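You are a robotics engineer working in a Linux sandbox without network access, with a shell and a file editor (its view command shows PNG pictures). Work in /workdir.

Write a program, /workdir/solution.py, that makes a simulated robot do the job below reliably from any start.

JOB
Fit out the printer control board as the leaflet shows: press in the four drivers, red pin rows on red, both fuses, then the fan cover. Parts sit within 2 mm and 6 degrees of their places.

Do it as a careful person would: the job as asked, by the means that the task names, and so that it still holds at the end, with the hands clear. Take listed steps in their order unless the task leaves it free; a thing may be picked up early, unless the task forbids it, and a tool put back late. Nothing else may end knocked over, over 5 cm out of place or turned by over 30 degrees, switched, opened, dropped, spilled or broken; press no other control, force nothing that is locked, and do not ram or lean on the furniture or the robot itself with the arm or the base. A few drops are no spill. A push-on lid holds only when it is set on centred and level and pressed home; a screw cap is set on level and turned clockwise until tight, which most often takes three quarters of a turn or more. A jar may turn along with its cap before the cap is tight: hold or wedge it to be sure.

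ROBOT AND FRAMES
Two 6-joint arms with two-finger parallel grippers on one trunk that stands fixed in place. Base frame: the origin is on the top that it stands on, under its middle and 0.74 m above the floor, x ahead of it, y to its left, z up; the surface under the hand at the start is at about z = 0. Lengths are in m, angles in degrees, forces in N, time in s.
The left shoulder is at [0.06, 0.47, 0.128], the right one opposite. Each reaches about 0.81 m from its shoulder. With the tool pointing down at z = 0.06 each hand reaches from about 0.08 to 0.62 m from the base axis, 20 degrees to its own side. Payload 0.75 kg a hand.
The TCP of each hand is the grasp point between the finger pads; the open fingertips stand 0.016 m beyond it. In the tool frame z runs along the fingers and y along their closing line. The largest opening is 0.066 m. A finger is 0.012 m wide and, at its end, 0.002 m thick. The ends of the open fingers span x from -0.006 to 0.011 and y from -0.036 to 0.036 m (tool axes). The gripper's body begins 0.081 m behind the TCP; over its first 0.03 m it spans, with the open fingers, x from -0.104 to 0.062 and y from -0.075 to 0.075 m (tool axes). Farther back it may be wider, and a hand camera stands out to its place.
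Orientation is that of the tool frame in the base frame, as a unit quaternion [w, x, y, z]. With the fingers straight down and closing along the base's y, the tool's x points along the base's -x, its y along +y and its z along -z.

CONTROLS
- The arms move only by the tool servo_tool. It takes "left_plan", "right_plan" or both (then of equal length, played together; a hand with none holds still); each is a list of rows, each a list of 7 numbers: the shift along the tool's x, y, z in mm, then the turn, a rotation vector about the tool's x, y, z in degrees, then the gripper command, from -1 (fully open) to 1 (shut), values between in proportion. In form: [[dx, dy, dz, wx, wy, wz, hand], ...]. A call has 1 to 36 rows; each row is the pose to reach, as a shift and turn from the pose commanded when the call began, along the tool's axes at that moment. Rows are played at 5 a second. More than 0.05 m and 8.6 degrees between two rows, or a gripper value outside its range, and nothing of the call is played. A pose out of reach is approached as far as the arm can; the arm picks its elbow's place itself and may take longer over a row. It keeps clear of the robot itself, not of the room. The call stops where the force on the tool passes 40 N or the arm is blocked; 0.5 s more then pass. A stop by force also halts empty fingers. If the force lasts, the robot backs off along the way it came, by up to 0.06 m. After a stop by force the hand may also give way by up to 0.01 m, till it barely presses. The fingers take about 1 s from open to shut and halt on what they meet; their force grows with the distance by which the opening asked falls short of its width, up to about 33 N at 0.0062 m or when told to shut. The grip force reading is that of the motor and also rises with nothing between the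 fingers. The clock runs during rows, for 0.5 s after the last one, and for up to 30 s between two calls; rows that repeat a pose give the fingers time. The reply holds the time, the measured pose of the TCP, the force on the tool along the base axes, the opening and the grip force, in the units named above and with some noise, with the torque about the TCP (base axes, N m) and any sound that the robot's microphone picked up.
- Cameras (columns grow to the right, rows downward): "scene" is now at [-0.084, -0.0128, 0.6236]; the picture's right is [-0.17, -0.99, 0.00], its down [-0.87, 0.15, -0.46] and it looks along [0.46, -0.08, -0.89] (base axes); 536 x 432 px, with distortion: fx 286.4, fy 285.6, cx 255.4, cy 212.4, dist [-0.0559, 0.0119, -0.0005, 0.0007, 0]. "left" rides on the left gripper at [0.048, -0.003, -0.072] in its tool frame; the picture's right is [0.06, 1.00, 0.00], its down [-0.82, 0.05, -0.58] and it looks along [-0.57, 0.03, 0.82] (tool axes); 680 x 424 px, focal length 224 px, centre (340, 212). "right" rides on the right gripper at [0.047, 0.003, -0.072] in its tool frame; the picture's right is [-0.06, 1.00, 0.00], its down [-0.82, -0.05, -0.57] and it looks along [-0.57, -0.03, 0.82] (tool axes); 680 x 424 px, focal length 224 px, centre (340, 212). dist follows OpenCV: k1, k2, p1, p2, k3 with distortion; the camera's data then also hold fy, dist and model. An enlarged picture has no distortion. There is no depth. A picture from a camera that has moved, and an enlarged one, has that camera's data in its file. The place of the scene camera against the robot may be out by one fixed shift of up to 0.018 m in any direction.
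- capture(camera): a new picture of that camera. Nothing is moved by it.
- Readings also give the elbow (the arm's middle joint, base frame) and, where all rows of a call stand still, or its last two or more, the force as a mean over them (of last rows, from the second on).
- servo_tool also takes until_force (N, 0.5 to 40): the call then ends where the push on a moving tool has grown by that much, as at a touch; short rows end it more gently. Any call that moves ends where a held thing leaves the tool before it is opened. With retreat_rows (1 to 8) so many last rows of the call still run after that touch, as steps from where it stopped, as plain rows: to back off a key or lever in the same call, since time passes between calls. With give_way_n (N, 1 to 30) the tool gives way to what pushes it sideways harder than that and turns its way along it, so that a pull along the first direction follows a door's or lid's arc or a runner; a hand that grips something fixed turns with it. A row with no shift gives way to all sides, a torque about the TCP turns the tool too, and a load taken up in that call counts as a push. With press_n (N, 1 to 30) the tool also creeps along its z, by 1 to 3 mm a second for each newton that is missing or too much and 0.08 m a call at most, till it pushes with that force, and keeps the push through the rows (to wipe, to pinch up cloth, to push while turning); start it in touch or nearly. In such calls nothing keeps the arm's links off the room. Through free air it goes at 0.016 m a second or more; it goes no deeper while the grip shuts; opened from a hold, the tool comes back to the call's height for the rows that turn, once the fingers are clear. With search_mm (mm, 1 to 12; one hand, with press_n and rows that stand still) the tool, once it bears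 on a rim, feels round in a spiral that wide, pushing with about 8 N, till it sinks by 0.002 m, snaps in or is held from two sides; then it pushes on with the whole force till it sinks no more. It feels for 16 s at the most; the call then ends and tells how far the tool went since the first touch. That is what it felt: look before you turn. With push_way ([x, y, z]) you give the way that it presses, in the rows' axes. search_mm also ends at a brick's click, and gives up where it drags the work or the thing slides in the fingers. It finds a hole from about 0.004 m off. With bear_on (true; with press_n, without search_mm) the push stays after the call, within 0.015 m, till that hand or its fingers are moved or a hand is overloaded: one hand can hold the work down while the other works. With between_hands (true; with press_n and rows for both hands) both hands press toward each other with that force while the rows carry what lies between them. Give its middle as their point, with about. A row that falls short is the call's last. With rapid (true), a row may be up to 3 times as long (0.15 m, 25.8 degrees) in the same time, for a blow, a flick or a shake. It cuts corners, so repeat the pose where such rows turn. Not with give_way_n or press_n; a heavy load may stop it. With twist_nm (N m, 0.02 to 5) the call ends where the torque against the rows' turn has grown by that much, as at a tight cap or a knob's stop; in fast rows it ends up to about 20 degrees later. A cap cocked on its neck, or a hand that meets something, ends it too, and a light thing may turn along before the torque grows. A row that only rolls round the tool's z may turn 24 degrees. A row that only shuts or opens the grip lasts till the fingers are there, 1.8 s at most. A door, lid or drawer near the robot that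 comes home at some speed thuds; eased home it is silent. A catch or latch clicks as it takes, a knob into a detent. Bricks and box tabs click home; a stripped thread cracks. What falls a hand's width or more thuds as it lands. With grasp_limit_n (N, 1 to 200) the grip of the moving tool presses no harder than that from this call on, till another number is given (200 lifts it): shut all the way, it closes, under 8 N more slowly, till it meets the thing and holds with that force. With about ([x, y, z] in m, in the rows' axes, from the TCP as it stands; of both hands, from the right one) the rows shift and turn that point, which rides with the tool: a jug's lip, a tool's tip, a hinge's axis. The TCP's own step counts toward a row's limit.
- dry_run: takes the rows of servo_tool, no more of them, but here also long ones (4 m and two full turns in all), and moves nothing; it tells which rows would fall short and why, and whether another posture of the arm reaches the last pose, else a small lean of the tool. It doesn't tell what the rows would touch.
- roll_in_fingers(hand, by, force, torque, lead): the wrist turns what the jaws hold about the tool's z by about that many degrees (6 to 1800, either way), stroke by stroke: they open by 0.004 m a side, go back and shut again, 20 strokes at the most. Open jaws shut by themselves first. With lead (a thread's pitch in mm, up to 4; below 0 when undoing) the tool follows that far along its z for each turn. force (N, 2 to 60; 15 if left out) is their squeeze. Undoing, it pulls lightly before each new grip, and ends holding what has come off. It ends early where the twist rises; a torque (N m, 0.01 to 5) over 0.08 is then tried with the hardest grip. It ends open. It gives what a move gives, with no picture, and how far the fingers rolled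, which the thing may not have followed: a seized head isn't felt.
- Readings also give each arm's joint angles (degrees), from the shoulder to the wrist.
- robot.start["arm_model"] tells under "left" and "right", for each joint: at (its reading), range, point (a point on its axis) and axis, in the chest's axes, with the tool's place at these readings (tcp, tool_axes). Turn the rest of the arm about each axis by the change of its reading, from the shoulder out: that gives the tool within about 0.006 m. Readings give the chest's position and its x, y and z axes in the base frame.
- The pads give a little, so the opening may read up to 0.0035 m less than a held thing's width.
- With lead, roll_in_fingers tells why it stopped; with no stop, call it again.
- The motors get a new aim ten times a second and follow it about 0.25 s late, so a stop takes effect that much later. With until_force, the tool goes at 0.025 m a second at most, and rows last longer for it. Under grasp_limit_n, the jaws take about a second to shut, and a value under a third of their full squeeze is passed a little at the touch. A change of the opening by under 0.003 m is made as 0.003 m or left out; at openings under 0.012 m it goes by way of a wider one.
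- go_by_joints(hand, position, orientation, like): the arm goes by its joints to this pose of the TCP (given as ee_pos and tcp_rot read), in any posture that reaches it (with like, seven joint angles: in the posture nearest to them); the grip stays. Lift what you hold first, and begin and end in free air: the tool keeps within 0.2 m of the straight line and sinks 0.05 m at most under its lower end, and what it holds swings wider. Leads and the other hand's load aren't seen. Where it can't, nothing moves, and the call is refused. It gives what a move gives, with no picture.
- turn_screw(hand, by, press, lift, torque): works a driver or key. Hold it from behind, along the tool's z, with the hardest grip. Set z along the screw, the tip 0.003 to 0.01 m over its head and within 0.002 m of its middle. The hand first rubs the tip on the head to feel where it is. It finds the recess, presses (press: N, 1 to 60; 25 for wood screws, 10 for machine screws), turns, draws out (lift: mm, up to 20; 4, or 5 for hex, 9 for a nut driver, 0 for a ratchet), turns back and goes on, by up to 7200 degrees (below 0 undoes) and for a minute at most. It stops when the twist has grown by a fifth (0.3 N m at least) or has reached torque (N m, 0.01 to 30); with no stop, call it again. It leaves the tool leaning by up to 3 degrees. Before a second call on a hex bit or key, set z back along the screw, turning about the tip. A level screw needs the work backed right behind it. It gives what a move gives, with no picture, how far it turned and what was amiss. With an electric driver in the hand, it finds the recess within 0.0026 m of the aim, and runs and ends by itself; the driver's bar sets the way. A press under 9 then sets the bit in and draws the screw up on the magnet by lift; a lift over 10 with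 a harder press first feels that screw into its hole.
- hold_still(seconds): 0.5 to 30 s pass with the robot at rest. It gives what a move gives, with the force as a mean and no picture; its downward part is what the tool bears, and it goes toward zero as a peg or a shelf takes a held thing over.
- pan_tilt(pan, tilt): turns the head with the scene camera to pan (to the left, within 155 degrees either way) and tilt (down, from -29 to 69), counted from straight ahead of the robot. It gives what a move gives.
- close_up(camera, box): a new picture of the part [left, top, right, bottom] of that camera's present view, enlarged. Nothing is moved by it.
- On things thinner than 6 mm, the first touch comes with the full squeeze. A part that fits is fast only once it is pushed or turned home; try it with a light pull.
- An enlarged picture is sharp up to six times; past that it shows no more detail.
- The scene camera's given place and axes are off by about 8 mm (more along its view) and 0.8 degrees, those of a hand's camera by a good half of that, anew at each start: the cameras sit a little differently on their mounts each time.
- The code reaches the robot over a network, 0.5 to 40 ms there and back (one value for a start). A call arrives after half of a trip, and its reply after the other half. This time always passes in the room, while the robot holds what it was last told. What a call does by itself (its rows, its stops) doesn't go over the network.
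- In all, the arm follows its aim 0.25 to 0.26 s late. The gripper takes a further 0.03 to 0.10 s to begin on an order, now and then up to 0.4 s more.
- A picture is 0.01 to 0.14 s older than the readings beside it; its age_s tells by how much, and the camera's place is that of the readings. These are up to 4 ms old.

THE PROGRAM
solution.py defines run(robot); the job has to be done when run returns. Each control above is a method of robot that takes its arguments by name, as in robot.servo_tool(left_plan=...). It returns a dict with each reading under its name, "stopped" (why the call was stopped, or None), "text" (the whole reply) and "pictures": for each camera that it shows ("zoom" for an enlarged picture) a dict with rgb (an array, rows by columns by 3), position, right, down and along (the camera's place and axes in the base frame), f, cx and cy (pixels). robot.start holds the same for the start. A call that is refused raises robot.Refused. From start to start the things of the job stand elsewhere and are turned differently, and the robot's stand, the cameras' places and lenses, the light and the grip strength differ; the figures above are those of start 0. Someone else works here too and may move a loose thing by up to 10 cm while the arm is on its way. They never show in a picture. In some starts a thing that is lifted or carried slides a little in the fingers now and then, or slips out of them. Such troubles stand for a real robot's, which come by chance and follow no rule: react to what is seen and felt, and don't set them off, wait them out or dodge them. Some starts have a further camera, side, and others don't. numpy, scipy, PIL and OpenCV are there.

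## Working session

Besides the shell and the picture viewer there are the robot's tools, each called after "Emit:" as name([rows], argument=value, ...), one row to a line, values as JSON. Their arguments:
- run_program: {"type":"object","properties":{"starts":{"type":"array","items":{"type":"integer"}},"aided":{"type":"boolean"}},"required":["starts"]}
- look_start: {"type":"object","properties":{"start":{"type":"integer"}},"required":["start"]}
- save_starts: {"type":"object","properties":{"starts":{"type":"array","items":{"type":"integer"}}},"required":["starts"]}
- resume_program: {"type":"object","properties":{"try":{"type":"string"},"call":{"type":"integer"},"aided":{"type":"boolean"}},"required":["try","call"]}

Start 0 reads:
t: 0.0
left_ee_pos: [0.353, 0.0337, 0.2154]
left_tcp_rot: [-0.003, 0.0, 1.0, 0.005]
left_wrist_force: [-0.5, 1.3, -0.7]
left_torque: [-0.06, -0.03, 0.01]
left_opening: 0.066
left_finger_force: 0.0
left_joint angles: [56.1, 43.1, 0.0, 25.6, 0.0, 112.0, 56.1]
left_elbow: [0.1991, 0.2639, 0.306]
right_ee_pos: [0.4096, -0.3156, 0.2377]
right_tcp_rot: [-0.004, 0.0, 1.0, -0.004]
right_wrist_force: [0.6, 0.1, -0.2]
right_torque: [-0.02, -0.01, -0.04]
right_opening: 0.066
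right_finger_force: 0.0
right_joint angles: [23.9, 4.9, 0.0, 82.1, -0.1, 93.7, 23.9]
right_elbow: [0.138, -0.4361, 0.4219]
chest position: [-0.0002, 0.0001, 0.1281]
chest axes: [[1.0, 0.0, 0.0], [0.0, 1.0, 0.0], [0.0, 0.0, 1.0]]
head pan, tilt: [-9.6, 62.4]
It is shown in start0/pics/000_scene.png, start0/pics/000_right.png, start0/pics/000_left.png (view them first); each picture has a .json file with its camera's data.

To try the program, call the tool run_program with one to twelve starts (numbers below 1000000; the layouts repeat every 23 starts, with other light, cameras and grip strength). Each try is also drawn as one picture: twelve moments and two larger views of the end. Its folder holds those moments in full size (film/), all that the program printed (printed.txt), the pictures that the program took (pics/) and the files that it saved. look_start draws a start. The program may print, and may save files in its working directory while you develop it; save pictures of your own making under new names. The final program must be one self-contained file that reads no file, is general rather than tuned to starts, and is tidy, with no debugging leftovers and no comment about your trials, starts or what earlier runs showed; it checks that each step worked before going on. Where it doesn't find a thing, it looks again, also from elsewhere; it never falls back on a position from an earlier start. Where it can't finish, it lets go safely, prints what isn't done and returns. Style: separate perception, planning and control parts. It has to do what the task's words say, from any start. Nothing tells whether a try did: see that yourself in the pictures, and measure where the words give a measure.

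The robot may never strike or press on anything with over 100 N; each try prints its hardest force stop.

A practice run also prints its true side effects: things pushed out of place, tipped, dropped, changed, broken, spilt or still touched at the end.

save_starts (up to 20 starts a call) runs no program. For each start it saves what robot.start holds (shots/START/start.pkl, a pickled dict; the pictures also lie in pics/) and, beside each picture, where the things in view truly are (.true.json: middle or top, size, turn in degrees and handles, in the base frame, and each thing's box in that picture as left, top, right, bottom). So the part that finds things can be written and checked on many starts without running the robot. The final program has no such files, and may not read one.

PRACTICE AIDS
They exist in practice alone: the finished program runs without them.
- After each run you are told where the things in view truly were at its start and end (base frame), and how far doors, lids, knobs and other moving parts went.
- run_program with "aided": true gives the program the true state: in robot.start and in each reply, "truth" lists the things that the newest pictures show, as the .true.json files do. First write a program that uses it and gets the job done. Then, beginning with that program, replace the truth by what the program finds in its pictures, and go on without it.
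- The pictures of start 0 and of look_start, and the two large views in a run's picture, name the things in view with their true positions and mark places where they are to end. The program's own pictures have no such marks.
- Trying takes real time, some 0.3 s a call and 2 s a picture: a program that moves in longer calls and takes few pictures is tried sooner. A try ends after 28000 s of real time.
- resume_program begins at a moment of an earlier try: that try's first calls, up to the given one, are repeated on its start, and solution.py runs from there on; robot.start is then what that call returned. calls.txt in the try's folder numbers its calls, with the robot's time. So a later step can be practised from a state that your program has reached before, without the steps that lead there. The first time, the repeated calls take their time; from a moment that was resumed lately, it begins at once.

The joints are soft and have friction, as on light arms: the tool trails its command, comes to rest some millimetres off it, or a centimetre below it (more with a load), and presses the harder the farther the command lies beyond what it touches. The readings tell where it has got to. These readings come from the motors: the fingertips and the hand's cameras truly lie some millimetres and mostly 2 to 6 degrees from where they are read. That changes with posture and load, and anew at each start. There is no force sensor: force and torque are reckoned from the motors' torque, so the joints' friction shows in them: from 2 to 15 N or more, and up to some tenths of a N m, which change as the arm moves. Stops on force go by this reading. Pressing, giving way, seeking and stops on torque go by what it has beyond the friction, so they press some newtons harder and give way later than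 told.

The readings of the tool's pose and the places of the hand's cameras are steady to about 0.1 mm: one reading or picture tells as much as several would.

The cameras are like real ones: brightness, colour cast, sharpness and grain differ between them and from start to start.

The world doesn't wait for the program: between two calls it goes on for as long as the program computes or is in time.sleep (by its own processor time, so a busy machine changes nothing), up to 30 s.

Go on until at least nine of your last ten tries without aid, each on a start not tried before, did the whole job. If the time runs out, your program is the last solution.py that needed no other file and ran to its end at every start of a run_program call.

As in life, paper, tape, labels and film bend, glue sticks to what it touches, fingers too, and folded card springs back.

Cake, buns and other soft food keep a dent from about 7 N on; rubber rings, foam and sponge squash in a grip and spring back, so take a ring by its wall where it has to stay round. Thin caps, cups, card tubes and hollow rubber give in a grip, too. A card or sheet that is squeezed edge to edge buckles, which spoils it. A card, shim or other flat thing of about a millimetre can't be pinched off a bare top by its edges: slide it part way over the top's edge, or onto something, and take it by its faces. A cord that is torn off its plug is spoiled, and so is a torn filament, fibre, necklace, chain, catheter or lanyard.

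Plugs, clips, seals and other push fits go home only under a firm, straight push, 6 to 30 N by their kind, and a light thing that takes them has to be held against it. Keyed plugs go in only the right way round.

```bash
cd /workdir; ls -laR . | head -50; cat start0/pics/*.json; nproc; free -g; python3 -c "import numpy, scipy, cv2, PIL; print(numpy.__version__, scipy.__version__, cv2.__version__, PIL.__version__)"; pip list 2>/dev/null
```

```text
.:
total 16
drwxr-xr-x  4 agent agent 4096 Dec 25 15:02 .
drwxr-xr-x 22 root  root  4096 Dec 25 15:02 ..
drwxr-xr-x  2 agent agent 4096 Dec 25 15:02 pics
drwxr-xr-x  3 agent agent 4096 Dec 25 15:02 start0

./pics:
total 8
drwxr-xr-x 2 agent agent 4096 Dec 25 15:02 .
drwxr-xr-x 4 agent agent 4096 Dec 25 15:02 ..

./start0:
total 12
drwxr-xr-x 3 agent agent 4096 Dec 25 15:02 .
drwxr-xr-x 4 agent agent 4096 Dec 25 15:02 ..
drwxr-xr-x 2 agent agent 4096 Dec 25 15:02 pics

./start0/pics:
total 1164
drwxr-xr-x 2 agent agent   4096 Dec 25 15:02 .
drwxr-xr-x 3 agent agent   4096 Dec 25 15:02 ..
-rw-r--r-- 1 agent agent    198 Jan  1  1970 000_left.json
-rw-r--r-- 1 agent agent 461816 Jan  1  1970 000_left.png
-rw-r--r-- 1 agent agent    200 Jan  1  1970 000_right.json
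-rw-r--r-- 1 agent agent 327070 Jan  1  1970 000_right.png
-rw-r--r-- 1 agent agent    277 Jan  1  1970 000_scene.json
-rw-r--r-- 1 agent agent 378159 Jan  1  1970 000_scene.png
{"position": [0.3055, 0.0306, 0.2884], "right": [-0.0577, 0.9983, 0.0121], "down": [0.8205, 0.0406, 0.5702], "along": [0.5687, 0.0429, -0.8215], "f": 224.4, "cx": 340.0, "cy": 212.0, "age_s": 0.022}{"position": [0.3631, -0.3123, 0.3105], "right": [0.0615, 0.9981, -0.006], "down": [0.8217, -0.0472, 0.5679], "along": [0.5665, -0.0399, -0.8231], "f": 224.4, "cx": 340.0, "cy": 212.0, "age_s": 0.029}{"position": [-0.084, -0.0128, 0.6236], "right": [-0.1668, -0.986, 0.0], "down": [-0.8737, 0.1478, -0.4635], "along": [0.457, -0.0773, -0.8861], "f": 286.4, "cx": 255.4, "cy": 212.4, "fy": 285.6, "dist": [-0.0559, 0.0119, -0.0005, 0.0007, 0], "model": "radial", "age_s": 0.033}2
               total        used        free      shared  buff/cache   available
Mem:               3           0           3           0           0           3
Swap:              0           0           0
2.3.5 1.16.1 4.12.0 12.3.0
```

View /workdir/start0/pics/000_scene.png

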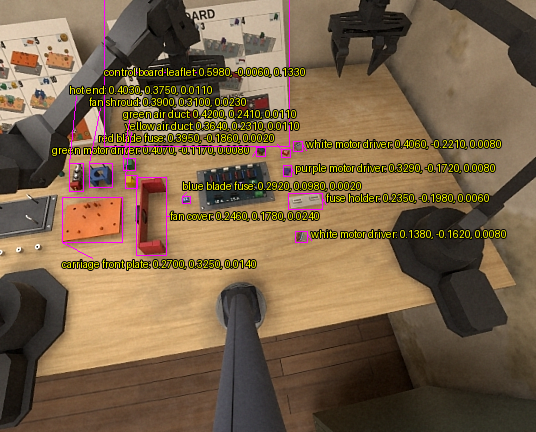

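View /workdir/start0/pics/000_right.png

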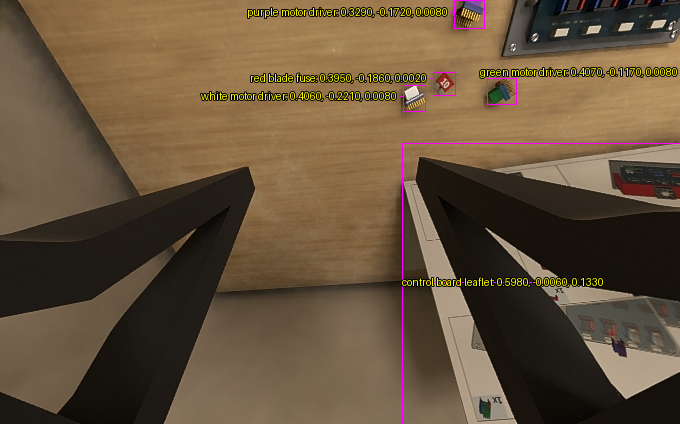

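View /workdir/start0/pics/000_left.png

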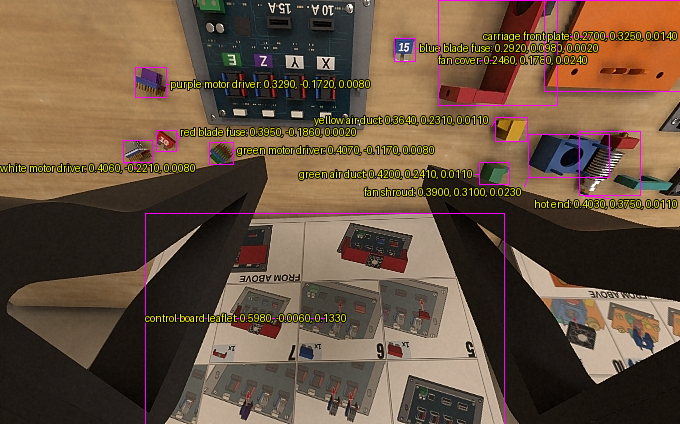

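Emit:
save_starts(starts=[0,1,2,3,4,5,6,7,8,9,10,11,12,13,14,15,16,17,18,19])

```text
shots/0: start.pkl, pics/000_scene.true.json, pics/000_right.true.json, pics/000_left.true.json
shots/1: start.pkl, pics/000_scene.true.json, pics/000_right.true.json, pics/000_left.true.json
shots/2: start.pkl, pics/000_scene.true.json, pics/000_right.true.json, pics/000_left.true.json
shots/3: start.pkl, pics/000_scene.true.json, pics/000_right.true.json, pics/000_left.true.json
shots/4: start.pkl, pics/000_scene.true.json, pics/000_right.true.json, pics/000_left.true.json
shots/5: start.pkl, pics/000_scene.true.json, pics/000_right.true.json, pics/000_left.true.json
shots/6: start.pkl, pics/000_scene.true.json, pics/000_right.true.json, pics/000_left.true.json
shots/7: start.pkl, pics/000_scene.true.json, pics/000_right.true.json, pics/000_left.true.json
shots/8: start.pkl, pics/000_scene.true.json, pics/000_right.true.json, pics/000_left.true.json
shots/9: start.pkl, pics/000_scene.true.json, pics/000_right.true.json, pics/000_left.true.json
shots/10: start.pkl, pics/000_scene.true.json, pics/000_right.true.json, pics/000_left.true.json
shots/11: start.pkl, pics/000_scene.true.json, pics/000_right.true.json, pics/000_left.true.json
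shots/12: start.pkl, pics/000_scene.true.json, pics/000_right.true.json, pics/000_left.true.json
shots/13: start.pkl, pics/000_scene.true.json, pics/000_right.true.json, pics/000_left.true.json
shots/14: start.pkl, pics/000_scene.true.json, pics/000_right.true.json, pics/000_left.true.json
shots/15: start.pkl, pics/000_scene.true.json, pics/000_right.true.json, pics/000_left.true.json
shots/16: start.pkl, pics/000_scene.true.json, pics/000_right.true.json, pics/000_left.true.json, pics/000_side.true.json
shots/17: start.pkl, pics/000_scene.true.json, pics/000_right.true.json, pics/000_left.true.json, pics/000_side.true.json
shots/18: start.pkl, pics/000_scene.true.json, pics/000_right.true.json, pics/000_left.true.json
shots/19: start.pkl, pics/000_scene.true.json, pics/000_right.true.json, pics/000_left.true.json, pics/000_side.true.json
```

Emit:
save_starts(starts=[20,21,22])

```text
shots/20: start.pkl, pics/000_scene.true.json, pics/000_right.true.json, pics/000_left.true.json
shots/21: start.pkl, pics/000_scene.true.json, pics/000_right.true.json, pics/000_left.true.json
shots/22: start.pkl, pics/000_scene.true.json, pics/000_right.true.json, pics/000_left.true.json
```

Emit:
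look_start(start=1)

```text
t: 0.0
left_ee_pos: [0.2895, 0.0236, 0.2595]
left_tcp_rot: [-0.003, 0.001, 1.0, 0.006]
left_wrist_force: [1.4, -1.7, 2.1]
left_torque: [0.11, 0.02, 0.01]
left_opening: 0.0659
left_finger_force: 0.1
left_joint angles: [62.8, 40.8, 0.0, 20.8, 0.0, 119.3, 62.7]
left_elbow: [0.17, 0.256, 0.316]
right_ee_pos: [0.3415, -0.3322, 0.2503]
right_tcp_rot: [-0.005, -0.001, 1.0, -0.002]
right_wrist_force: [0.8, 0.6, -0.3]
right_torque: [0.01, 0.04, -0.01]
right_opening: 0.0659
right_finger_force: 0.1
right_joint angles: [26.1, -8.2, 0.0, 95.0, 0.0, 93.8, 26.0]
right_elbow: [0.0739, -0.463, 0.4331]
chest position: [0.0001, -0.0002, 0.1282]
chest axes: [[1.0, 0.0, 0.0], [0.0, 1.0, 0.0], [0.0, 0.0, 1.0]]
head pan, tilt: [-3.4, 51.1]
pictures: runs/003_start1/pics/000_scene.png, runs/003_start1/pics/000_right.png, runs/003_start1/pics/000_left.png
```

```bash
cd /workdir; ls shots/0 shots/0/pics; cat shots/0/pics/000_scene.true.json; echo; cat shots/0/pics/000_left.true.json; echo; python3 -c "
import pickle
d=pickle.load(open('shots/0/start.pkl','rb'))
for k,v in d.items():
    if k=='pictures':
        for c,p in v.items(): print(c,{a:(b if a!='rgb' else b.shape) for a,b in p.items()})
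    else: print(k,':',v)
"
```

```text
shots/0:
pics
start.pkl

shots/0/pics:
000_left.json
000_left.png
000_left.true.json
000_right.json
000_right.png
000_right.true.json
000_scene.json
000_scene.png
000_scene.true.json
{"time_s": 0.0, "things": [{"name": "white motor driver", "centre": [0.406, -0.221, 0.008], "size": [0.015, 0.02, 0.022], "yaw": -156.0, "tilt": 105, "foot_top_z": [-0.003, 0.018], "box": [293, 141, 302, 151]}, {"name": "white motor driver", "centre": [0.138, -0.162, 0.008], "size": [0.015, 0.02, 0.022], "yaw": -119.0, "tilt": 105, "foot_top_z": [-0.003, 0.018], "box": [295, 231, 307, 242]}, {"name": "purple motor driver", "centre": [0.329, -0.172, 0.008], "size": [0.015, 0.02, 0.022], "yaw": 161.0, "tilt": 105, "foot_top_z": [-0.003, 0.018], "box": [283, 165, 291, 176]}, {"name": "green motor driver", "centre": [0.407, -0.117, 0.008], "size": [0.015, 0.02, 0.022], "yaw": -51.0, "tilt": 105, "foot_top_z": [-0.003, 0.018], "box": [256, 147, 265, 156]}, {"name": "red blade fuse", "centre": [0.395, -0.186, 0.002], "size": [0.019, 0.005, 0.019], "yaw": -135.0, "tilt": 87, "foot_top_z": [-0.001, 0.005], "box": [281, 149, 290, 157]}, {"name": "blue blade fuse", "centre": [0.292, 0.098, 0.002], "size": [0.019, 0.005, 0.019], "yaw": -90.0, "tilt": 87, "foot_top_z": [-0.001, 0.005], "box": [182, 196, 190, 203]}, {"name": "fan cover", "centre": [0.246, 0.178, 0.024], "size": [0.179, 0.048, 0.058], "yaw": 178.0, "tilt": 90, "foot_top_z": [0.0, 0.048], "box": [136, 177, 166, 255]}, {"name": "control board leaflet", "centre": [0.598, -0.006, 0.133], "size": [0.42, 0.193, 0.265], "yaw": -86.0, "tilt": 0, "foot_top_z": [0.0, 0.265], "box": [104, -3, 289, 146]}, {"name": "yellow air duct", "centre": [0.364, 0.231, 0.011], "size": [0.026, 0.022, 0.022], "yaw": -90.0, "tilt":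 0, "foot_top_z": [0.0, 0.022], "box": [125, 175, 137, 188]}, {"name": "green air duct", "centre": [0.42, 0.241, 0.011], "size": [0.026, 0.022, 0.022], "yaw": -90.0, "tilt": 0, "foot_top_z": [0.0, 0.022], "box": [123, 158, 135, 170]}, {"name": "fuse holder", "centre": [0.235, -0.198, 0.006], "size": [0.08, 0.032, 0.012], "yaw": -90.0, "tilt": 0, "foot_top_z": [0.0, 0.012], "box": [288, 193, 322, 209]}, {"name": "fan shroud", "centre": [0.39, 0.31, 0.023], "size": [0.045, 0.04, 0.046], "yaw": -90.0, "tilt": 0, "foot_top_z": [0.0, 0.046], "box": [89, 163, 112, 187]}, {"name": "carriage front plate", "centre": [0.27, 0.325, 0.014], "size": [0.136, 0.098, 0.028], "yaw": -90.0, "tilt": 0, "foot_top_z": [0.0, 0.028], "box": [62, 197, 122, 242]}, {"name": "hot end", "centre": [0.403, 0.375, 0.011], "size": [0.022, 0.083, 0.022], "yaw": -90.0, "tilt": 0, "foot_top_z": [0.0, 0.022], "box": [69, 163, 83, 191]}]}
{"time_s": 0.0, "things": [{"name": "white motor driver", "centre": [0.406, -0.221, 0.008], "size": [0.015, 0.02, 0.022], "yaw": -156.0, "tilt": 105, "foot_top_z": [-0.003, 0.018], "box": [123, 140, 152, 162]}, {"name": "white motor driver", "centre": [0.138, -0.162, 0.008], "size": [0.015, 0.02, 0.022], "yaw": -119.0, "tilt": 105, "foot_top_z": [-0.003, 0.018]}, {"name": "purple motor driver", "centre": [0.329, -0.172, 0.008], "size": [0.015, 0.02, 0.022], "yaw": 161.0, "tilt": 105, "foot_top_z": [-0.003, 0.018], "box": [135, 67, 166, 97]}, {"name": "green motor driver", "centre": [0.407, -0.117, 0.008], "size": [0.015, 0.02, 0.022], "yaw": -51.0, "tilt": 105, "foot_top_z": [-0.003, 0.018], "box": [209, 142, 233, 164]}, {"name": "red blade fuse", "centre": [0.395, -0.186, 0.002], "size": [0.019, 0.005, 0.019], "yaw": -135.0, "tilt": 87, "foot_top_z": [-0.001, 0.005], "box":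 [156, 130, 176, 151]}, {"name": "blue blade fuse", "centre": [0.292, 0.098, 0.002], "size": [0.019, 0.005, 0.019], "yaw": -90.0, "tilt": 87, "foot_top_z": [-0.001, 0.005], "box": [394, 38, 415, 61]}, {"name": "fan cover", "centre": [0.246, 0.178, 0.024], "size": [0.179, 0.048, 0.058], "yaw": 178.0, "tilt": 90, "foot_top_z": [0.0, 0.048], "box": [438, 0, 557, 105]}, {"name": "control board leaflet", "centre": [0.598, -0.006, 0.133], "size": [0.42, 0.193, 0.265], "yaw": -86.0, "tilt": 0, "foot_top_z": [0.0, 0.265], "box": [145, 213, 504, 424]}, {"name": "yellow air duct", "centre": [0.364, 0.231, 0.011], "size": [0.026, 0.022, 0.022], "yaw": -90.0, "tilt": 0, "foot_top_z": [0.0, 0.022], "box": [495, 117, 527, 141]}, {"name": "green air duct", "centre": [0.42, 0.241, 0.011], "size": [0.026, 0.022, 0.022], "yaw": -90.0, "tilt": 0, "foot_top_z": [0.0, 0.022], "box": [479, 162, 509, 184]}, {"name": "fuse holder", "centre": [0.235, -0.198, 0.006], "size": [0.08, 0.032, 0.012], "yaw": -90.0, "tilt": 0, "foot_top_z": [0.0, 0.012]}, {"name": "fan shroud", "centre": [0.39, 0.31, 0.023], "size": [0.045, 0.04, 0.046], "yaw": -90.0, "tilt": 0, "foot_top_z": [0.0, 0.046], "box": [528, 134, 609, 177]}, {"name": "carriage front plate", "centre": [0.27, 0.325, 0.014], "size": [0.136, 0.098, 0.028], "yaw": -90.0, "tilt": 0, "foot_top_z": [0.0, 0.028], "box": [544, 0, 680, 91]}, {"name": "hot end", "centre": [0.403, 0.375, 0.011], "size": [0.022, 0.083, 0.022], "yaw": -90.0, "tilt": 0, "foot_top_z": [0.0, 0.022], "box": [579, 131, 640, 195]}]}
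stopped : None
text : t: 0.0
left_ee_pos: [0.353, 0.0337, 0.2154]
left_tcp_rot: [-0.003, 0.0, 1.0, 0.005]
left_wrist_force: [-0.5, 1.3, -0.7]
left_torque: [-0.06, -0.03, 0.01]
left_opening: 0.066
left_finger_force: 0.0
left_joint angles: [56.1, 43.1, 0.0, 25.6, 0.0, 112.0, 56.1]
left_elbow: [0.1991, 0.2639, 0.306]
right_ee_pos: [0.4096, -0.3156, 0.2377]
right_tcp_rot: [-0.004, 0.0, 1.0, -0.004]
right_wrist_force: [0.6, 0.1, -0.2]
right_torque: [-0.02, -0.01, -0.04]
right_opening: 0.066
right_finger_force: 0.0
right_joint angles: [23.9, 4.9, 0.0, 82.1, -0.1, 93.7, 23.9]
right_elbow: [0.138, -0.4361, 0.4219]
chest position: [-0.0002, 0.0001, 0.1281]
chest axes: [[1.0, 0.0, 0.0], [0.0, 1.0, 0.0], [0.0, 0.0, 1.0]]
head pan, tilt: [-9.6, 62.4]
t : 0.0
left_ee_pos : [0.353, 0.0337, 0.2154]
left_tcp_rot : [-0.003, 0.0, 1.0, 0.005]
left_wrist_force : [-0.5, 1.3, -0.7]
left_torque : [-0.06, -0.03, 0.01]
left_opening : 0.066
left_finger_force : 0.0
left_joint angles : [56.1, 43.1, 0.0, 25.6, 0.0, 112.0, 56.1]
left_elbow : [0.1991, 0.2639, 0.306]
right_ee_pos : [0.4096, -0.3156, 0.2377]
right_tcp_rot : [-0.004, 0.0, 1.0, -0.004]
right_wrist_force : [0.6, 0.1, -0.2]
right_torque : [-0.02, -0.01, -0.04]
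right_opening : 0.066
right_finger_force : 0.0
right_joint angles : [23.9, 4.9, 0.0, 82.1, -0.1, 93.7, 23.9]
right_elbow : [0.138, -0.4361, 0.4219]
chest position : [-0.0002, 0.0001, 0.1281]
chest axes : [[1.0, 0.0, 0.0], [0.0, 1.0, 0.0], [0.0, 0.0, 1.0]]
head pan, tilt : [-9.6, 62.4]
scene {'position': array([-0.084 , -0.0128,  0.6236]), 'right': array([-0.1668, -0.986 ,  0.    ]), 'down': array([-0.8737,  0.1478, -0.4635]), 'along': array([ 0.457 , -0.0773, -0.8861]), 'f': 286.4, 'cx': 255.4, 'cy': 212.4, 'fy': 285.6, 'dist': array([-0.0559,  0.0119, -0.0005,  0.0007,  0.    ]), 'model': 'radial', 'age_s': 0.033, 'rgb': (432, 536, 3)}
right {'position': array([ 0.3631, -0.3123,  0.3105]), 'right': array([ 0.0615,  0.9981, -0.006 ]), 'down': array([ 0.8217, -0.0472,  0.5679]), 'along': array([ 0.5665, -0.0399, -0.8231]), 'f': 224.4, 'cx': 340.0, 'cy': 212.0, 'age_s': 0.029, 'rgb': (424, 680, 3)}
left {'position': array([0.3055, 0.0306, 0.2884]), 'right': array([-0.0577,  0.9983,  0.0121]), 'down': array([0.8205, 0.0406, 0.5702]), 'along': array([ 0.5687,  0.0429, -0.8215]), 'f': 224.4, 'cx': 340.0, 'cy': 212.0, 'age_s': 0.022, 'rgb': (424, 680, 3)}
arm_model : {'left': {'at': [56.13, 43.14, 0.0, 25.61, 0.01, 112.0, 56.07], 'range': [[-175.0, 175.0], [-104.0, 70.0], [0.0, 0.0], [2.0, 178.0], [-175.0, 175.0], [-105.0, 126.0], [-175.0, 175.0]], 'point': [[0.06, 0.47, -0.048], [0.06, 0.47, 0.0], [0.06, 0.47, 0.0], [0.1985, 0.2636, 0.1782], [0.3024, 0.1088, 0.2507], [0.3544, 0.0315, 0.287], [0.3536, 0.0326, 0.1822]], 'axis': [[0.0, 0.0, -1.0], [0.8303, 0.5573, 0.0], [0.0, 0.0, 0.0], [0.8303, 0.5573, 0.0], [-0.5194, 0.7738, -0.3625], [0.8303, 0.5573, -0.0002], [0.0075, -0.0107, 0.9999]], 'slides': [False, False, False, False, False, False, False], 'tcp': [0.353, 0.0336, 0.0873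], 'tool_axes': [[-1.0, 0.0004, 0.0067], [0.0004, 0.9999, 0.0107], [-0.0067, 0.0107, -0.9999]]}, 'right': {'at': [23.9, 4.9, 0.0, 82.1, -0.11, 93.68, 23.85], 'range': [[-175.0, 175.0], [-104.0, 70.0], [0.0, 0.0], [2.0, 178.0], [-175.0, 175.0], [-105.0, 126.0], [-175.0, 175.0]], 'point': [[0.06, -0.47, -0.048], [0.06, -0.47, 0.0], [0.06, -0.47, 0.0], [0.1377, -0.4356, 0.2939], [0.3203, -0.3547, 0.3044], [0.4116, -0.3142, 0.3096], [0.4105, -0.3149, 0.2049]], 'axis': [[0.0, 0.0, 1.0], [-0.4051, 0.9143, 0.0], [0.0, 0.0, 0.0], [-0.4051, 0.9143, 0.0], [0.913, 0.4045, 0.0525], [-0.405, 0.9143, -0.0019], [-0.01, -0.0065, -0.9999]], 'slides': [False, False, False, False, False, False, False], 'tcp': [0.4096, -0.3155, 0.1099], 'tool_axes': [[-1.0, 0.0002, 0.0092], [0.0001, 1.0, -0.0065], [-0.0092, -0.0065, -0.9999]]}}
```

View /workdir/runs/003_start1/pics/000_scene.png

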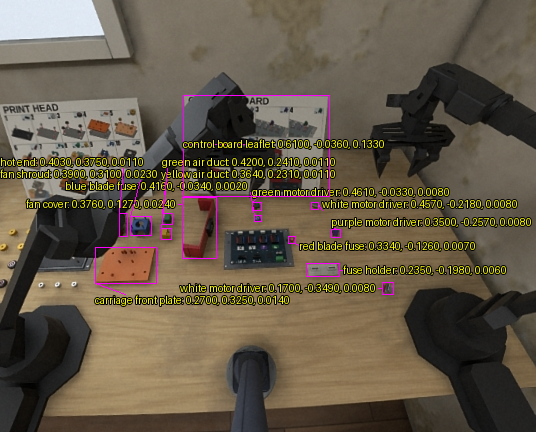

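```bash
cd /workdir; python3 -c "
import json,glob
for s in range(23):
    seen={}
    for f in sorted(glob.glob(f'shots/{s}/pics/*.true.json')):
        for t in json.load(open(f))['things']:
            seen[(t['name'],tuple(t['centre']))]=t
    print('start',s)
    for k,t in sorted(seen.items()):
        if any(w in t['name'] for w in ['driver','fuse','cover','control']) or s<1:
            print('   %-24s'%t['name'],t['centre'],t['yaw'],t['tilt'],t['foot_top_z'], {a:b for a,b in t.items() if a not in ('name','centre','yaw','tilt','foot_top_z','size','box')} or '')
"
```

```text
start 0
   blue blade fuse          [0.292, 0.098, 0.002] -90.0 87 [-0.001, 0.005] 
   carriage front plate     [0.27, 0.325, 0.014] -90.0 0 [0.0, 0.028] 
   control board leaflet    [0.598, -0.006, 0.133] -86.0 0 [0.0, 0.265] 
   fan cover                [0.246, 0.178, 0.024] 178.0 90 [0.0, 0.048] 
   fan shroud               [0.39, 0.31, 0.023] -90.0 0 [0.0, 0.046] 
   fuse holder              [0.235, -0.198, 0.006] -90.0 0 [0.0, 0.012] 
   green air duct           [0.42, 0.241, 0.011] -90.0 0 [0.0, 0.022] 
   green motor driver       [0.407, -0.117, 0.008] -51.0 105 [-0.003, 0.018] 
   hot end                  [0.403, 0.375, 0.011] -90.0 0 [0.0, 0.022] 
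   purple motor driver      [0.329, -0.172, 0.008] 161.0 105 [-0.003, 0.018] 
   red blade fuse           [0.395, -0.186, 0.002] -135.0 87 [-0.001, 0.005] 
   white motor driver       [0.138, -0.162, 0.008] -119.0 105 [-0.003, 0.018] 
   white motor driver       [0.406, -0.221, 0.008] -156.0 105 [-0.003, 0.018] 
   yellow air duct          [0.364, 0.231, 0.011] -90.0 0 [0.0, 0.022] 
start 1
   blue blade fuse          [0.416, -0.034, 0.002] -81.0 87 [-0.001, 0.005] 
   control board leaflet    [0.61, -0.036, 0.133] -94.0 0 [0.0, 0.265] 
   fan cover                [0.376, 0.127, 0.024] -9.0 90 [0.0, 0.048] 
   fuse holder              [0.235, -0.198, 0.006] -90.0 0 [0.0, 0.012] 
   green motor driver       [0.461, -0.033, 0.008] -70.0 105 [-0.003, 0.018] 
   purple motor driver      [0.35, -0.257, 0.008] 174.0 105 [-0.003, 0.018] 
   red blade fuse           [0.334, -0.126, 0.007] -28.0 106 [0.0, 0.013] 
   white motor driver       [0.17, -0.349, 0.008] -122.0 105 [-0.003, 0.018] 
   white motor driver       [0.457, -0.218, 0.008] -30.0 105 [-0.003, 0.018] 
start 2
   blue blade fuse          [0.462, -0.047, 0.002] -180.0 87 [-0.001, 0.005] 
   control board leaflet    [0.614, 0.029, 0.133] -91.0 0 [0.0, 0.265] 
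   fan cover                [0.419, 0.094, 0.024] 117.0 90 [0.0, 0.048] 
   fuse holder              [0.235, -0.198, 0.006] -90.0 0 [0.0, 0.012] 
   green motor driver       [0.245, -0.317, 0.008] 65.0 105 [-0.003, 0.018] 
   purple motor driver      [0.112, -0.004, 0.008] 103.0 105 [-0.003, 0.018] 
   red blade fuse           [0.314, -0.186, 0.002] 126.0 87 [-0.001, 0.005] 
   white motor driver       [0.116, -0.171, 0.008] 47.0 105 [-0.003, 0.018] 
   white motor driver       [0.451, -0.282, 0.008] -46.0 105 [-0.003, 0.018] 
start 3
   blue blade fuse          [0.148, -0.136, 0.002] 0.0 87 [-0.001, 0.005] 
   control board leaflet    [0.574, -0.142, 0.133] -82.0 0 [0.0, 0.265] 
   fan cover                [0.206, 0.16, 0.024] 20.0 90 [0.0, 0.048] 
   fuse holder              [0.235, -0.198, 0.006] -90.0 0 [0.0, 0.012] 
   green motor driver       [0.221, -0.276, 0.008] -83.0 105 [-0.003, 0.018] 
   purple motor driver      [0.398, -0.023, 0.008] -105.0 105 [-0.003, 0.018] 
   red blade fuse           [0.427, -0.147, 0.002] -61.0 87 [-0.001, 0.005] 
   white motor driver       [0.223, -0.111, 0.008] 71.0 105 [-0.003, 0.018] 
   white motor driver       [0.36, -0.209, 0.008] 7.0 105 [-0.003, 0.018] 
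start 4
   blue blade fuse          [0.377, 0.071, 0.006] 4.0 89 [0.0, 0.011] 
   control board leaflet    [0.598, 0.057, 0.133] -94.0 0 [0.0, 0.265] 
   fan cover                [0.186, 0.186, 0.024] 75.0 90 [0.0, 0.048] 
   fuse holder              [0.235, -0.148, 0.006] -90.0 0 [0.0, 0.012] 
   green motor driver       [0.226, 0.019, 0.008] -131.0 105 [-0.003, 0.018] 
   purple motor driver      [0.427, 0.118, 0.008] -91.0 105 [-0.003, 0.018] 
   red blade fuse           [0.196, -0.049, 0.002] 132.0 87 [-0.001, 0.005] 
   white motor driver       [0.186, -0.239, 0.008] 58.0 105 [-0.003, 0.018] 
   white motor driver       [0.409, -0.21, 0.008] -5.0 105 [-0.003, 0.018] 
start 5
   blue blade fuse          [0.389, -0.299, 0.002] 4.0 87 [-0.001, 0.005] 
   control board leaflet    [0.61, 0.004, 0.133] -91.0 0 [0.0, 0.265] 
   fan cover                [0.411, 0.067, 0.024] 130.0 90 [0.0, 0.048] 
   fuse holder              [0.235, -0.198, 0.006] -90.0 0 [0.0, 0.012] 
   green motor driver       [0.229, -0.022, 0.008] 49.0 105 [-0.003, 0.018] 
   purple motor driver      [0.162, 0.047, 0.008] -117.0 105 [-0.003, 0.018] 
   red blade fuse           [0.061, -0.13, 0.002] 177.0 87 [-0.001, 0.005] 
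   white motor driver       [0.324, -0.235, 0.008] 152.0 105 [-0.003, 0.018] 
   white motor driver       [0.396, -0.139, 0.008] 142.0 105 [-0.003, 0.018] 
start 6
   blue blade fuse          [0.309, 0.115, 0.002] 35.0 87 [-0.001, 0.005] 
   control board leaflet    [0.582, -0.043, 0.133] -93.0 0 [0.0, 0.265] 
   fan cover                [0.192, 0.118, 0.024] -173.0 90 [0.0, 0.048] 
   fuse holder              [0.235, -0.198, 0.006] -90.0 0 [0.0, 0.012] 
   green motor driver       [0.382, -0.198, 0.008] 88.0 105 [-0.003, 0.018] 
   purple motor driver      [0.187, -0.107, 0.008] -50.0 105 [-0.003, 0.018] 
   red blade fuse           [0.141, -0.193, 0.002] -176.0 87 [-0.001, 0.005] 
   white motor driver       [0.317, -0.173, 0.008] -134.0 105 [-0.003, 0.018] 
   white motor driver       [0.395, -0.279, 0.008] -34.0 105 [-0.003, 0.018] 
start 7
   blue blade fuse          [0.195, -0.199, 0.007] -82.0 111 [0.0, 0.015] 
   control board leaflet    [0.575, 0.08, 0.133] -90.0 0 [0.0, 0.265] 
   fan cover                [0.193, 0.203, 0.024] -180.0 90 [0.0, 0.048] 
   fuse holder              [0.216, -0.168, 0.006] -103.0 0 [0.0, 0.012] 
   green motor driver       [0.375, -0.129, 0.008] -1.0 105 [-0.003, 0.018] 
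   purple motor driver      [0.423, -0.123, 0.008] 101.0 105 [-0.003, 0.018] 
   red blade fuse           [0.424, -0.013, 0.002] 60.0 87 [-0.001, 0.005] 
   white motor driver       [0.111, -0.001, 0.008] -93.0 105 [-0.003, 0.018] 
   white motor driver       [0.264, -0.29, 0.008] -63.0 105 [-0.003, 0.018] 
start 8
   blue blade fuse          [0.173, -0.079, 0.002] 66.0 87 [-0.001, 0.005] 
   fan cover                [0.248, 0.12, 0.024] 160.0 90 [0.0, 0.048] 
   green motor driver       [0.329, -0.229, 0.008] -83.0 105 [-0.003, 0.018] 
   purple motor driver      [0.196, -0.324, 0.008] 8.0 105 [-0.003, 0.018] 
   red blade fuse           [0.131, -0.24, 0.002] 20.0 87 [-0.001, 0.005] 
   white motor driver       [0.136, -0.319, 0.008] 4.0 105 [-0.003, 0.018] 
   white motor driver       [0.34, -0.32, 0.008] -102.0 105 [-0.003, 0.018] 
start 9
   blue blade fuse          [0.331, 0.041, 0.002] -94.0 87 [-0.001, 0.005] 
   fan cover                [0.177, 0.049, 0.024] -6.0 90 [0.0, 0.048] 
   green motor driver       [0.304, -0.397, 0.008] -35.0 105 [-0.003, 0.018] 
   purple motor driver      [0.209, -0.152, 0.008] -50.0 105 [-0.003, 0.018] 
   red blade fuse           [0.172, -0.076, 0.002] -58.0 87 [-0.001, 0.005] 
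   white motor driver       [0.111, -0.152, 0.008] 112.0 105 [-0.003, 0.018] 
   white motor driver       [0.412, -0.282, 0.008] 27.0 105 [-0.003, 0.018] 
start 10
   blue blade fuse          [0.265, -0.317, 0.002] 152.0 87 [-0.001, 0.005] 
   control board leaflet    [0.598, -0.04, 0.133] -88.0 0 [0.0, 0.265] 
   fan cover                [0.248, 0.071, 0.029] 48.0 0 [0.0, 0.058] 
   fuse holder              [0.235, -0.198, 0.006] -90.0 0 [0.0, 0.012] 
   green motor driver       [0.423, -0.251, 0.008] 101.0 105 [-0.003, 0.018] 
   purple motor driver      [0.432, -0.178, 0.008] -142.0 105 [-0.003, 0.018] 
   red blade fuse           [0.342, -0.147, 0.002] -28.0 87 [-0.001, 0.005] 
   white motor driver       [0.091, -0.104, 0.008] -89.0 105 [-0.003, 0.018] 
   white motor driver       [0.442, -0.047, 0.008] -154.0 105 [-0.003, 0.018] 
start 11
   blue blade fuse          [0.205, -0.056, 0.002] 33.0 87 [-0.001, 0.005] 
   control board leaflet    [0.597, 0.115, 0.133] -86.0 0 [0.0, 0.265] 
   fan cover                [0.129, 0.017, 0.024] -105.0 90 [0.0, 0.048] 
   fuse holder              [0.235, -0.148, 0.006] -90.0 0 [0.0, 0.012] 
   green motor driver       [0.312, -0.16, 0.008] -14.0 105 [-0.003, 0.018] 
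   purple motor driver      [0.18, -0.122, 0.008] -105.0 105 [-0.003, 0.018] 
   red blade fuse           [0.421, -0.217, 0.002] -106.0 87 [-0.001, 0.005] 
   white motor driver       [0.332, -0.248, 0.008] 2.0 105 [-0.003, 0.018] 
   white motor driver       [0.443, 0.037, 0.008] -15.0 105 [-0.003, 0.018] 
start 12
   blue blade fuse          [0.181, -0.211, 0.002] -152.0 87 [-0.001, 0.005] 
   control board leaflet    [0.612, -0.084, 0.133] -90.0 0 [0.0, 0.265] 
   fan cover                [0.271, 0.048, 0.029] 29.0 0 [0.0, 0.058] 
   fuse holder              [0.235, -0.198, 0.006] -90.0 0 [0.0, 0.012] 
   green motor driver       [0.065, -0.12, 0.008] -178.0 105 [-0.003, 0.018] 
   purple motor driver      [0.458, -0.179, 0.008] -154.0 105 [-0.003, 0.018] 
   red blade fuse           [0.477, -0.111, 0.002] -79.0 87 [-0.001, 0.005] 
   white motor driver       [0.138, -0.076, 0.008] 77.0 105 [-0.003, 0.018] 
   white motor driver       [0.316, -0.26, 0.008] 131.0 105 [-0.003, 0.018] 
start 13
   blue blade fuse          [0.249, 0.123, 0.002] 62.0 87 [-0.001, 0.005] 
   control board leaflet    [0.623, -0.024, 0.133] -91.0 0 [0.0, 0.265] 
   fan cover                [0.419, 0.032, 0.024] 131.0 90 [0.0, 0.048] 
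   fuse holder              [0.235, -0.198, 0.006] -90.0 0 [0.0, 0.012] 
   green motor driver       [0.416, -0.085, 0.008] 71.0 105 [-0.003, 0.018] 
   purple motor driver      [0.18, 0.008, 0.008] 2.0 105 [-0.003, 0.018] 
   red blade fuse           [0.175, -0.055, 0.002] -49.0 87 [-0.001, 0.005] 
   white motor driver       [0.363, -0.191, 0.008] 135.0 105 [-0.003, 0.018] 
   white motor driver       [0.425, -0.146, 0.008] -34.0 105 [-0.003, 0.018] 
start 14
   blue blade fuse          [0.431, 0.092, 0.002] -48.0 87 [-0.001, 0.005] 
   control board leaflet    [0.608, -0.034, 0.133] -88.0 0 [0.0, 0.265] 
   fan cover                [0.128, 0.133, 0.024] -66.0 90 [0.0, 0.048] 
   fuse holder              [0.235, -0.148, 0.006] -90.0 0 [0.0, 0.012] 
   green motor driver       [0.42, -0.073, 0.008] -56.0 105 [-0.003, 0.018] 
   purple motor driver      [0.326, 0.165, 0.008] 35.0 105 [-0.003, 0.018] 
   red blade fuse           [0.183, -0.073, 0.002] 162.0 87 [-0.001, 0.005] 
   white motor driver       [0.279, -0.215, 0.008] 95.0 105 [-0.003, 0.018] 
   white motor driver       [0.425, -0.19, 0.008] 66.0 105 [-0.003, 0.018] 
start 15
   control board leaflet    [0.578, -0.083, 0.133] -87.0 0 [0.0, 0.265] 
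   fan cover                [0.304, 0.179, 0.024] -7.0 90 [0.0, 0.048] 
   fuse holder              [0.235, -0.148, 0.006] -90.0 0 [0.0, 0.012] 
   green motor driver       [0.238, -0.263, 0.008] -72.0 105 [-0.003, 0.018] 
   purple motor driver      [0.431, 0.014, 0.008] -170.0 105 [-0.003, 0.018] 
   red blade fuse           [0.328, -0.175, 0.002] -99.0 87 [-0.001, 0.005] 
start 16
   blue blade fuse          [0.416, -0.152, 0.002] -83.0 87 [-0.001, 0.005] 
   control board leaflet    [0.622, 0.022, 0.133] -88.0 0 [0.0, 0.265] 
   fan cover                [0.401, 0.163, 0.024] 166.0 90 [0.0, 0.048] 
   fuse holder              [0.235, -0.148, 0.006] -90.0 0 [0.0, 0.012] 
   green motor driver       [0.392, -0.094, 0.008] -134.0 105 [-0.003, 0.018] 
   red blade fuse           [0.216, 0.141, 0.002] -121.0 87 [-0.001, 0.005] 
   white motor driver       [0.327, -0.183, 0.008] 49.0 105 [-0.003, 0.018] 
start 17
   blue blade fuse          [0.314, -0.165, 0.002] -23.0 87 [-0.001, 0.005] 
   control board leaflet    [0.602, -0.09, 0.133] -83.0 0 [0.0, 0.265] 
   fan cover                [0.358, 0.131, 0.024] 1.0 90 [0.0, 0.048] 
   fuse holder              [0.235, -0.198, 0.006] -90.0 0 [0.0, 0.012] 
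   green motor driver       [0.308, -0.265, 0.008] 13.0 105 [-0.003, 0.018] 
   purple motor driver      [0.432, -0.032, 0.008] -136.0 105 [-0.003, 0.018] 
   white motor driver       [0.44, -0.105, 0.008] -72.0 105 [-0.003, 0.018] 
start 18
   blue blade fuse          [0.223, -0.342, 0.002] 151.0 87 [-0.001, 0.005] 
   control board leaflet    [0.615, -0.03, 0.133] -89.0 0 [0.0, 0.265] 
   fan cover                [0.362, 0.084, 0.024] 149.0 90 [0.0, 0.048] 
   fuse holder              [0.235, -0.198, 0.006] -90.0 0 [0.0, 0.012] 
   green motor driver       [0.419, -0.193, 0.008] 43.0 105 [-0.003, 0.018] 
   purple motor driver      [0.294, -0.184, 0.008] -83.0 105 [-0.003, 0.018] 
   red blade fuse           [0.113, -0.11, 0.002] -113.0 87 [-0.001, 0.005] 
   white motor driver       [0.069, -0.205, 0.008] 129.0 105 [-0.003, 0.018] 
   white motor driver       [0.452, -0.093, 0.008] 179.0 105 [-0.003, 0.018] 
start 19
   blue blade fuse          [0.19, -0.185, 0.002] -36.0 87 [-0.001, 0.005] 
   control board leaflet    [0.619, -0.03, 0.133] -90.0 0 [0.0, 0.265] 
   fan cover                [0.369, 0.153, 0.024] 9.0 90 [0.0, 0.048] 
   fuse holder              [0.235, -0.198, 0.006] -90.0 0 [0.0, 0.012] 
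   green motor driver       [0.314, -0.216, 0.008] -86.0 105 [-0.003, 0.018] 
   purple motor driver      [0.174, -0.144, 0.008] -20.0 105 [-0.003, 0.018] 
   red blade fuse           [0.181, 0.056, 0.002] 63.0 87 [-0.001, 0.005] 
   white motor driver       [0.132, -0.199, 0.008] -67.0 105 [-0.003, 0.018] 
   white motor driver       [0.173, -0.03, 0.008] 116.0 105 [-0.003, 0.018] 
start 20
   blue blade fuse          [0.271, -0.257, 0.002] -39.0 87 [-0.001, 0.005] 
   fan cover                [0.162, 0.08, 0.024] -134.0 90 [0.0, 0.048] 
   green motor driver       [0.153, -0.117, 0.008] 33.0 105 [-0.003, 0.018] 
   purple motor driver      [0.084, -0.125, 0.008] 134.0 105 [-0.003, 0.018] 
   red blade fuse           [0.388, -0.163, 0.002] -64.0 87 [-0.001, 0.005] 
   white motor driver       [0.154, -0.039, 0.008] -88.0 105 [-0.003, 0.018] 
   white motor driver       [0.161, -0.283, 0.008] 97.0 105 [-0.003, 0.018] 
start 21
   blue blade fuse          [0.382, -0.179, 0.002] -37.0 87 [-0.001, 0.005] 
   control board leaflet    [0.572, 0.074, 0.133] -93.0 0 [0.0, 0.265] 
   fan cover                [0.232, 0.155, 0.024] -157.0 90 [0.0, 0.048] 
   fuse holder              [0.235, -0.198, 0.006] -90.0 0 [0.0, 0.012] 
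   green motor driver       [0.317, -0.155, 0.008] 127.0 105 [-0.003, 0.018] 
start 22
   blue blade fuse          [0.116, -0.217, 0.002] 52.0 87 [-0.001, 0.005] 
   control board leaflet    [0.571, -0.035, 0.133] -81.0 0 [0.0, 0.265] 
   fan cover                [0.305, 0.115, 0.029] -11.0 0 [0.0, 0.058] 
   fuse holder              [0.235, -0.198, 0.006] -90.0 0 [0.0, 0.012] 
   green motor driver       [0.407, -0.119, 0.008] -15.0 105 [-0.003, 0.018] 
   purple motor driver      [0.335, -0.181, 0.008] -69.0 105 [-0.003, 0.018] 
   red blade fuse           [0.277, -0.339, 0.002] 121.0 87 [-0.001, 0.005] 
   white motor driver       [0.111, -0.052, 0.008] 81.0 105 [-0.003, 0.018] 
   white motor driver       [0.192, -0.074, 0.008] -35.0 105 [-0.003, 0.018] 
```

```bash
cd /workdir; cat > solution.py <<'EOF'
import numpy as np
from scipy.spatial.transform import Rotation as Rot
def R_of(q): return Rot.from_quat([q[1],q[2],q[3],q[0]]).as_matrix()
def q_of(R):
    q=Rot.from_matrix(R).as_quat(); return [float(q[3]),float(q[0]),float(q[1]),float(q[2])]
def run(robot):
    s=robot.start
    print([m for m in dir(robot) if not m.startswith('__')])
    r=robot.go_by_joints(hand='left',position=[0.3,0.35,0.25],orientation=[0,0,1,0])
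    print(r['text']); print(r.keys())
    r=robot.pan_tilt(pan=0,tilt=45)
    print(r['text']); print(r['pictures'].keys())
    for box in ([170,100,350,245],[180,110,270,182],[255,110,345,182],[180,160,270,232],[255,160,345,232],[220,240,310,312],[300,220,390,292],[130,250,220,322]):
        r=robot.close_up(camera='scene',box=box)
        p=r['pictures']['zoom']
        print(box,p['rgb'].shape,{k:v for k,v in p.items() if k!='rgb'},r.get('t'))
    print(r['text'])
EOF
```

```text
(no output)
```

Emit:
run_program(starts=[0], aided=true)

```text
start 0: the program ran to its end; ended at 4 s after 10 calls; force stops 0; side effects: none; picture: runs/004_start0/film.png
truly, at the start (base frame, m): white motor driver middle [0.406, -0.221, 0.008], turned -156.0 degrees; white motor driver middle [0.138, -0.162, 0.008], turned -119.0 degrees; purple motor driver middle [0.329, -0.172, 0.008], turned 161.0 degrees; green motor driver middle [0.407, -0.117, 0.008], turned -51.0 degrees; red blade fuse middle [0.395, -0.186, 0.002], turned -135.0 degrees; blue blade fuse middle [0.292, 0.098, 0.002], turned -90.0 degrees; fan cover middle [0.246, 0.178, 0.024], turned 178.0 degrees; control board leaflet middle [0.598, -0.006, 0.133], turned -86.0 degrees; yellow air duct middle [0.364, 0.231, 0.011], turned -90.0 degrees; green air duct middle [0.42, 0.241, 0.011], turned -90.0 degrees; fuse holder middle [0.235, -0.198, 0.006], turned -90.0 degrees; fan shroud middle [0.39, 0.31, 0.023], turned -90.0 degrees; carriage front plate middle [0.27, 0.325, 0.014], turned -90.0 degrees; hot end middle [0.403, 0.375, 0.011], turned -90.0 degrees
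truly, at the end (base frame, m): white motor driver middle [0.406, -0.221, 0.008], turned -156.0 degrees; white motor driver middle [0.138, -0.162, 0.008], turned -119.0 degrees; purple motor driver middle [0.329, -0.172, 0.008], turned 161.0 degrees; green motor driver middle [0.407, -0.117, 0.008], turned -51.0 degrees; red blade fuse middle [0.395, -0.186, 0.002], turned -135.0 degrees; blue blade fuse middle [0.292, 0.098, 0.002], turned -90.0 degrees; fan cover middle [0.246, 0.178, 0.024], turned 178.0 degrees; carriage front plate middle [0.27, 0.325, 0.014], turned -90.0 degrees; fan shroud middle [0.39, 0.31, 0.023], turned -90.0 degrees; hot end middle [0.403, 0.375, 0.011], turned -90.0 degrees; yellow air duct middle [0.364, 0.231, 0.011], turned -90.0 degrees; wheel spacer middle [0.217, 0.449, 0.005], turned 90.0 degrees; hot end clamp middle [0.425, 0.44, 0.013], turned -90.0 degrees; green air duct middle [0.42, 0.241, 0.011], turned -90.0 degrees; carriage back plate middle [0.31, 0.515, 0.027], turned -90.0 degrees; wheel spacer middle [0.217, 0.493, 0.005], turned 90.0 degrees
ght_elbow: [0.138, -0.4361, 0.4219]
chest position: [-0.0002, 0.0001, 0.1281]
chest axes: [[1.0, 0.0, 0.0], [0.0, 1.0, 0.0], [0.0, 0.0, 1.0]]
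head pan, tilt: [-0.1, 45.0]
dict_keys([])
[170, 100, 350, 245] (434, 536, 3) {'position': array([-5.85e-02, -1.00e-04,  6.51e-01]), 'right': array([-0.0012, -1.    ,  0.    ]), 'down': array([-0.7069,  0.0008, -0.7073]), 'along': array([ 0.7073, -0.0008, -0.7069]), 'f': 841.2, 'cx': 254.4, 'cy': 336.3, 'age_s': 0.027} None
[180, 110, 270, 182] (434, 536, 3) {'position': array([-5.85e-02, -1.00e-04,  6.51e-01]), 'right': array([-0.0012, -1.    ,  0.    ]), 'down': array([-0.7069,  0.0008, -0.7073]), 'along': array([ 0.7073, -0.0008, -0.7069]), 'f': 1686.6, 'cx': 449.3, 'cy': 612.2, 'age_s': 0.037} None
[255, 110, 345, 182] (434, 536, 3) {'position': array([-5.85e-02, -1.00e-04,  6.51e-01]), 'right': array([-0.0011, -1.    ,  0.    ]), 'down': array([-0.7069,  0.0008, -0.7073]), 'along': array([ 0.7073, -0.0008, -0.7069]), 'f': 1686.6, 'cx': 2.5, 'cy': 612.4, 'age_s': 0.047} None
[180, 160, 270, 232] (434, 536, 3) {'position': array([-5.85e-02, -1.00e-04,  6.51e-01]), 'right': array([-0.0011, -1.    ,  0.    ]), 'down': array([-0.7069,  0.0008, -0.7073]), 'along': array([ 0.7073, -0.0008, -0.7069]), 'f': 1696.5, 'cx': 449.3, 'cy': 314.8, 'age_s': 0.057} None
[255, 160, 345, 232] (434, 536, 3) {'position': array([-5.85e-02, -1.00e-04,  6.51e-01]), 'right': array([-0.0011, -1.    ,  0.    ]), 'down': array([-0.7069,  0.0008, -0.7073]), 'along': array([ 0.7073, -0.0008, -0.7069]), 'f': 1693.2, 'cx': 2.5, 'cy': 314.6, 'age_s': 0.033} None
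[220, 240, 310, 312] (434, 536, 3) {'position': array([-5.85e-02, -1.00e-04,  6.51e-01]), 'right': array([-0.0011, -1.    ,  0.    ]), 'down': array([-0.7069,  0.0008, -0.7074]), 'along': array([ 0.7074, -0.0008, -0.7069]), 'f': 1689.9, 'cx': 210.8, 'cy': -162.4, 'age_s': 0.053} None
[300, 220, 390, 292] (434, 536, 3) {'position': array([-5.85e-02, -1.00e-04,  6.51e-01]), 'right': array([-0.0011, -1.    ,  0.    ]), 'down': array([-0.7069,  0.0008, -0.7074]), 'along': array([ 0.7074, -0.0008, -0.7069]), 'f': 1668.6, 'cx': -260.3, 'cy': -41.8, 'age_s': 0.053} None
[130, 250, 220, 322] (434, 536, 3) {'position': array([-5.85e-02, -1.00e-04,  6.51e-01]), 'right': array([-0.0011, -1.    ,  0.    ]), 'down': array([-0.7069,  0.0008, -0.7074]), 'along': array([ 0.7074, -0.0008, -0.7069]), 'f': 1660.6, 'cx': 741.6, 'cy': -217.9, 'age_s': 0.03} None
5.80 times; it has an f, cx and cy of its own
```

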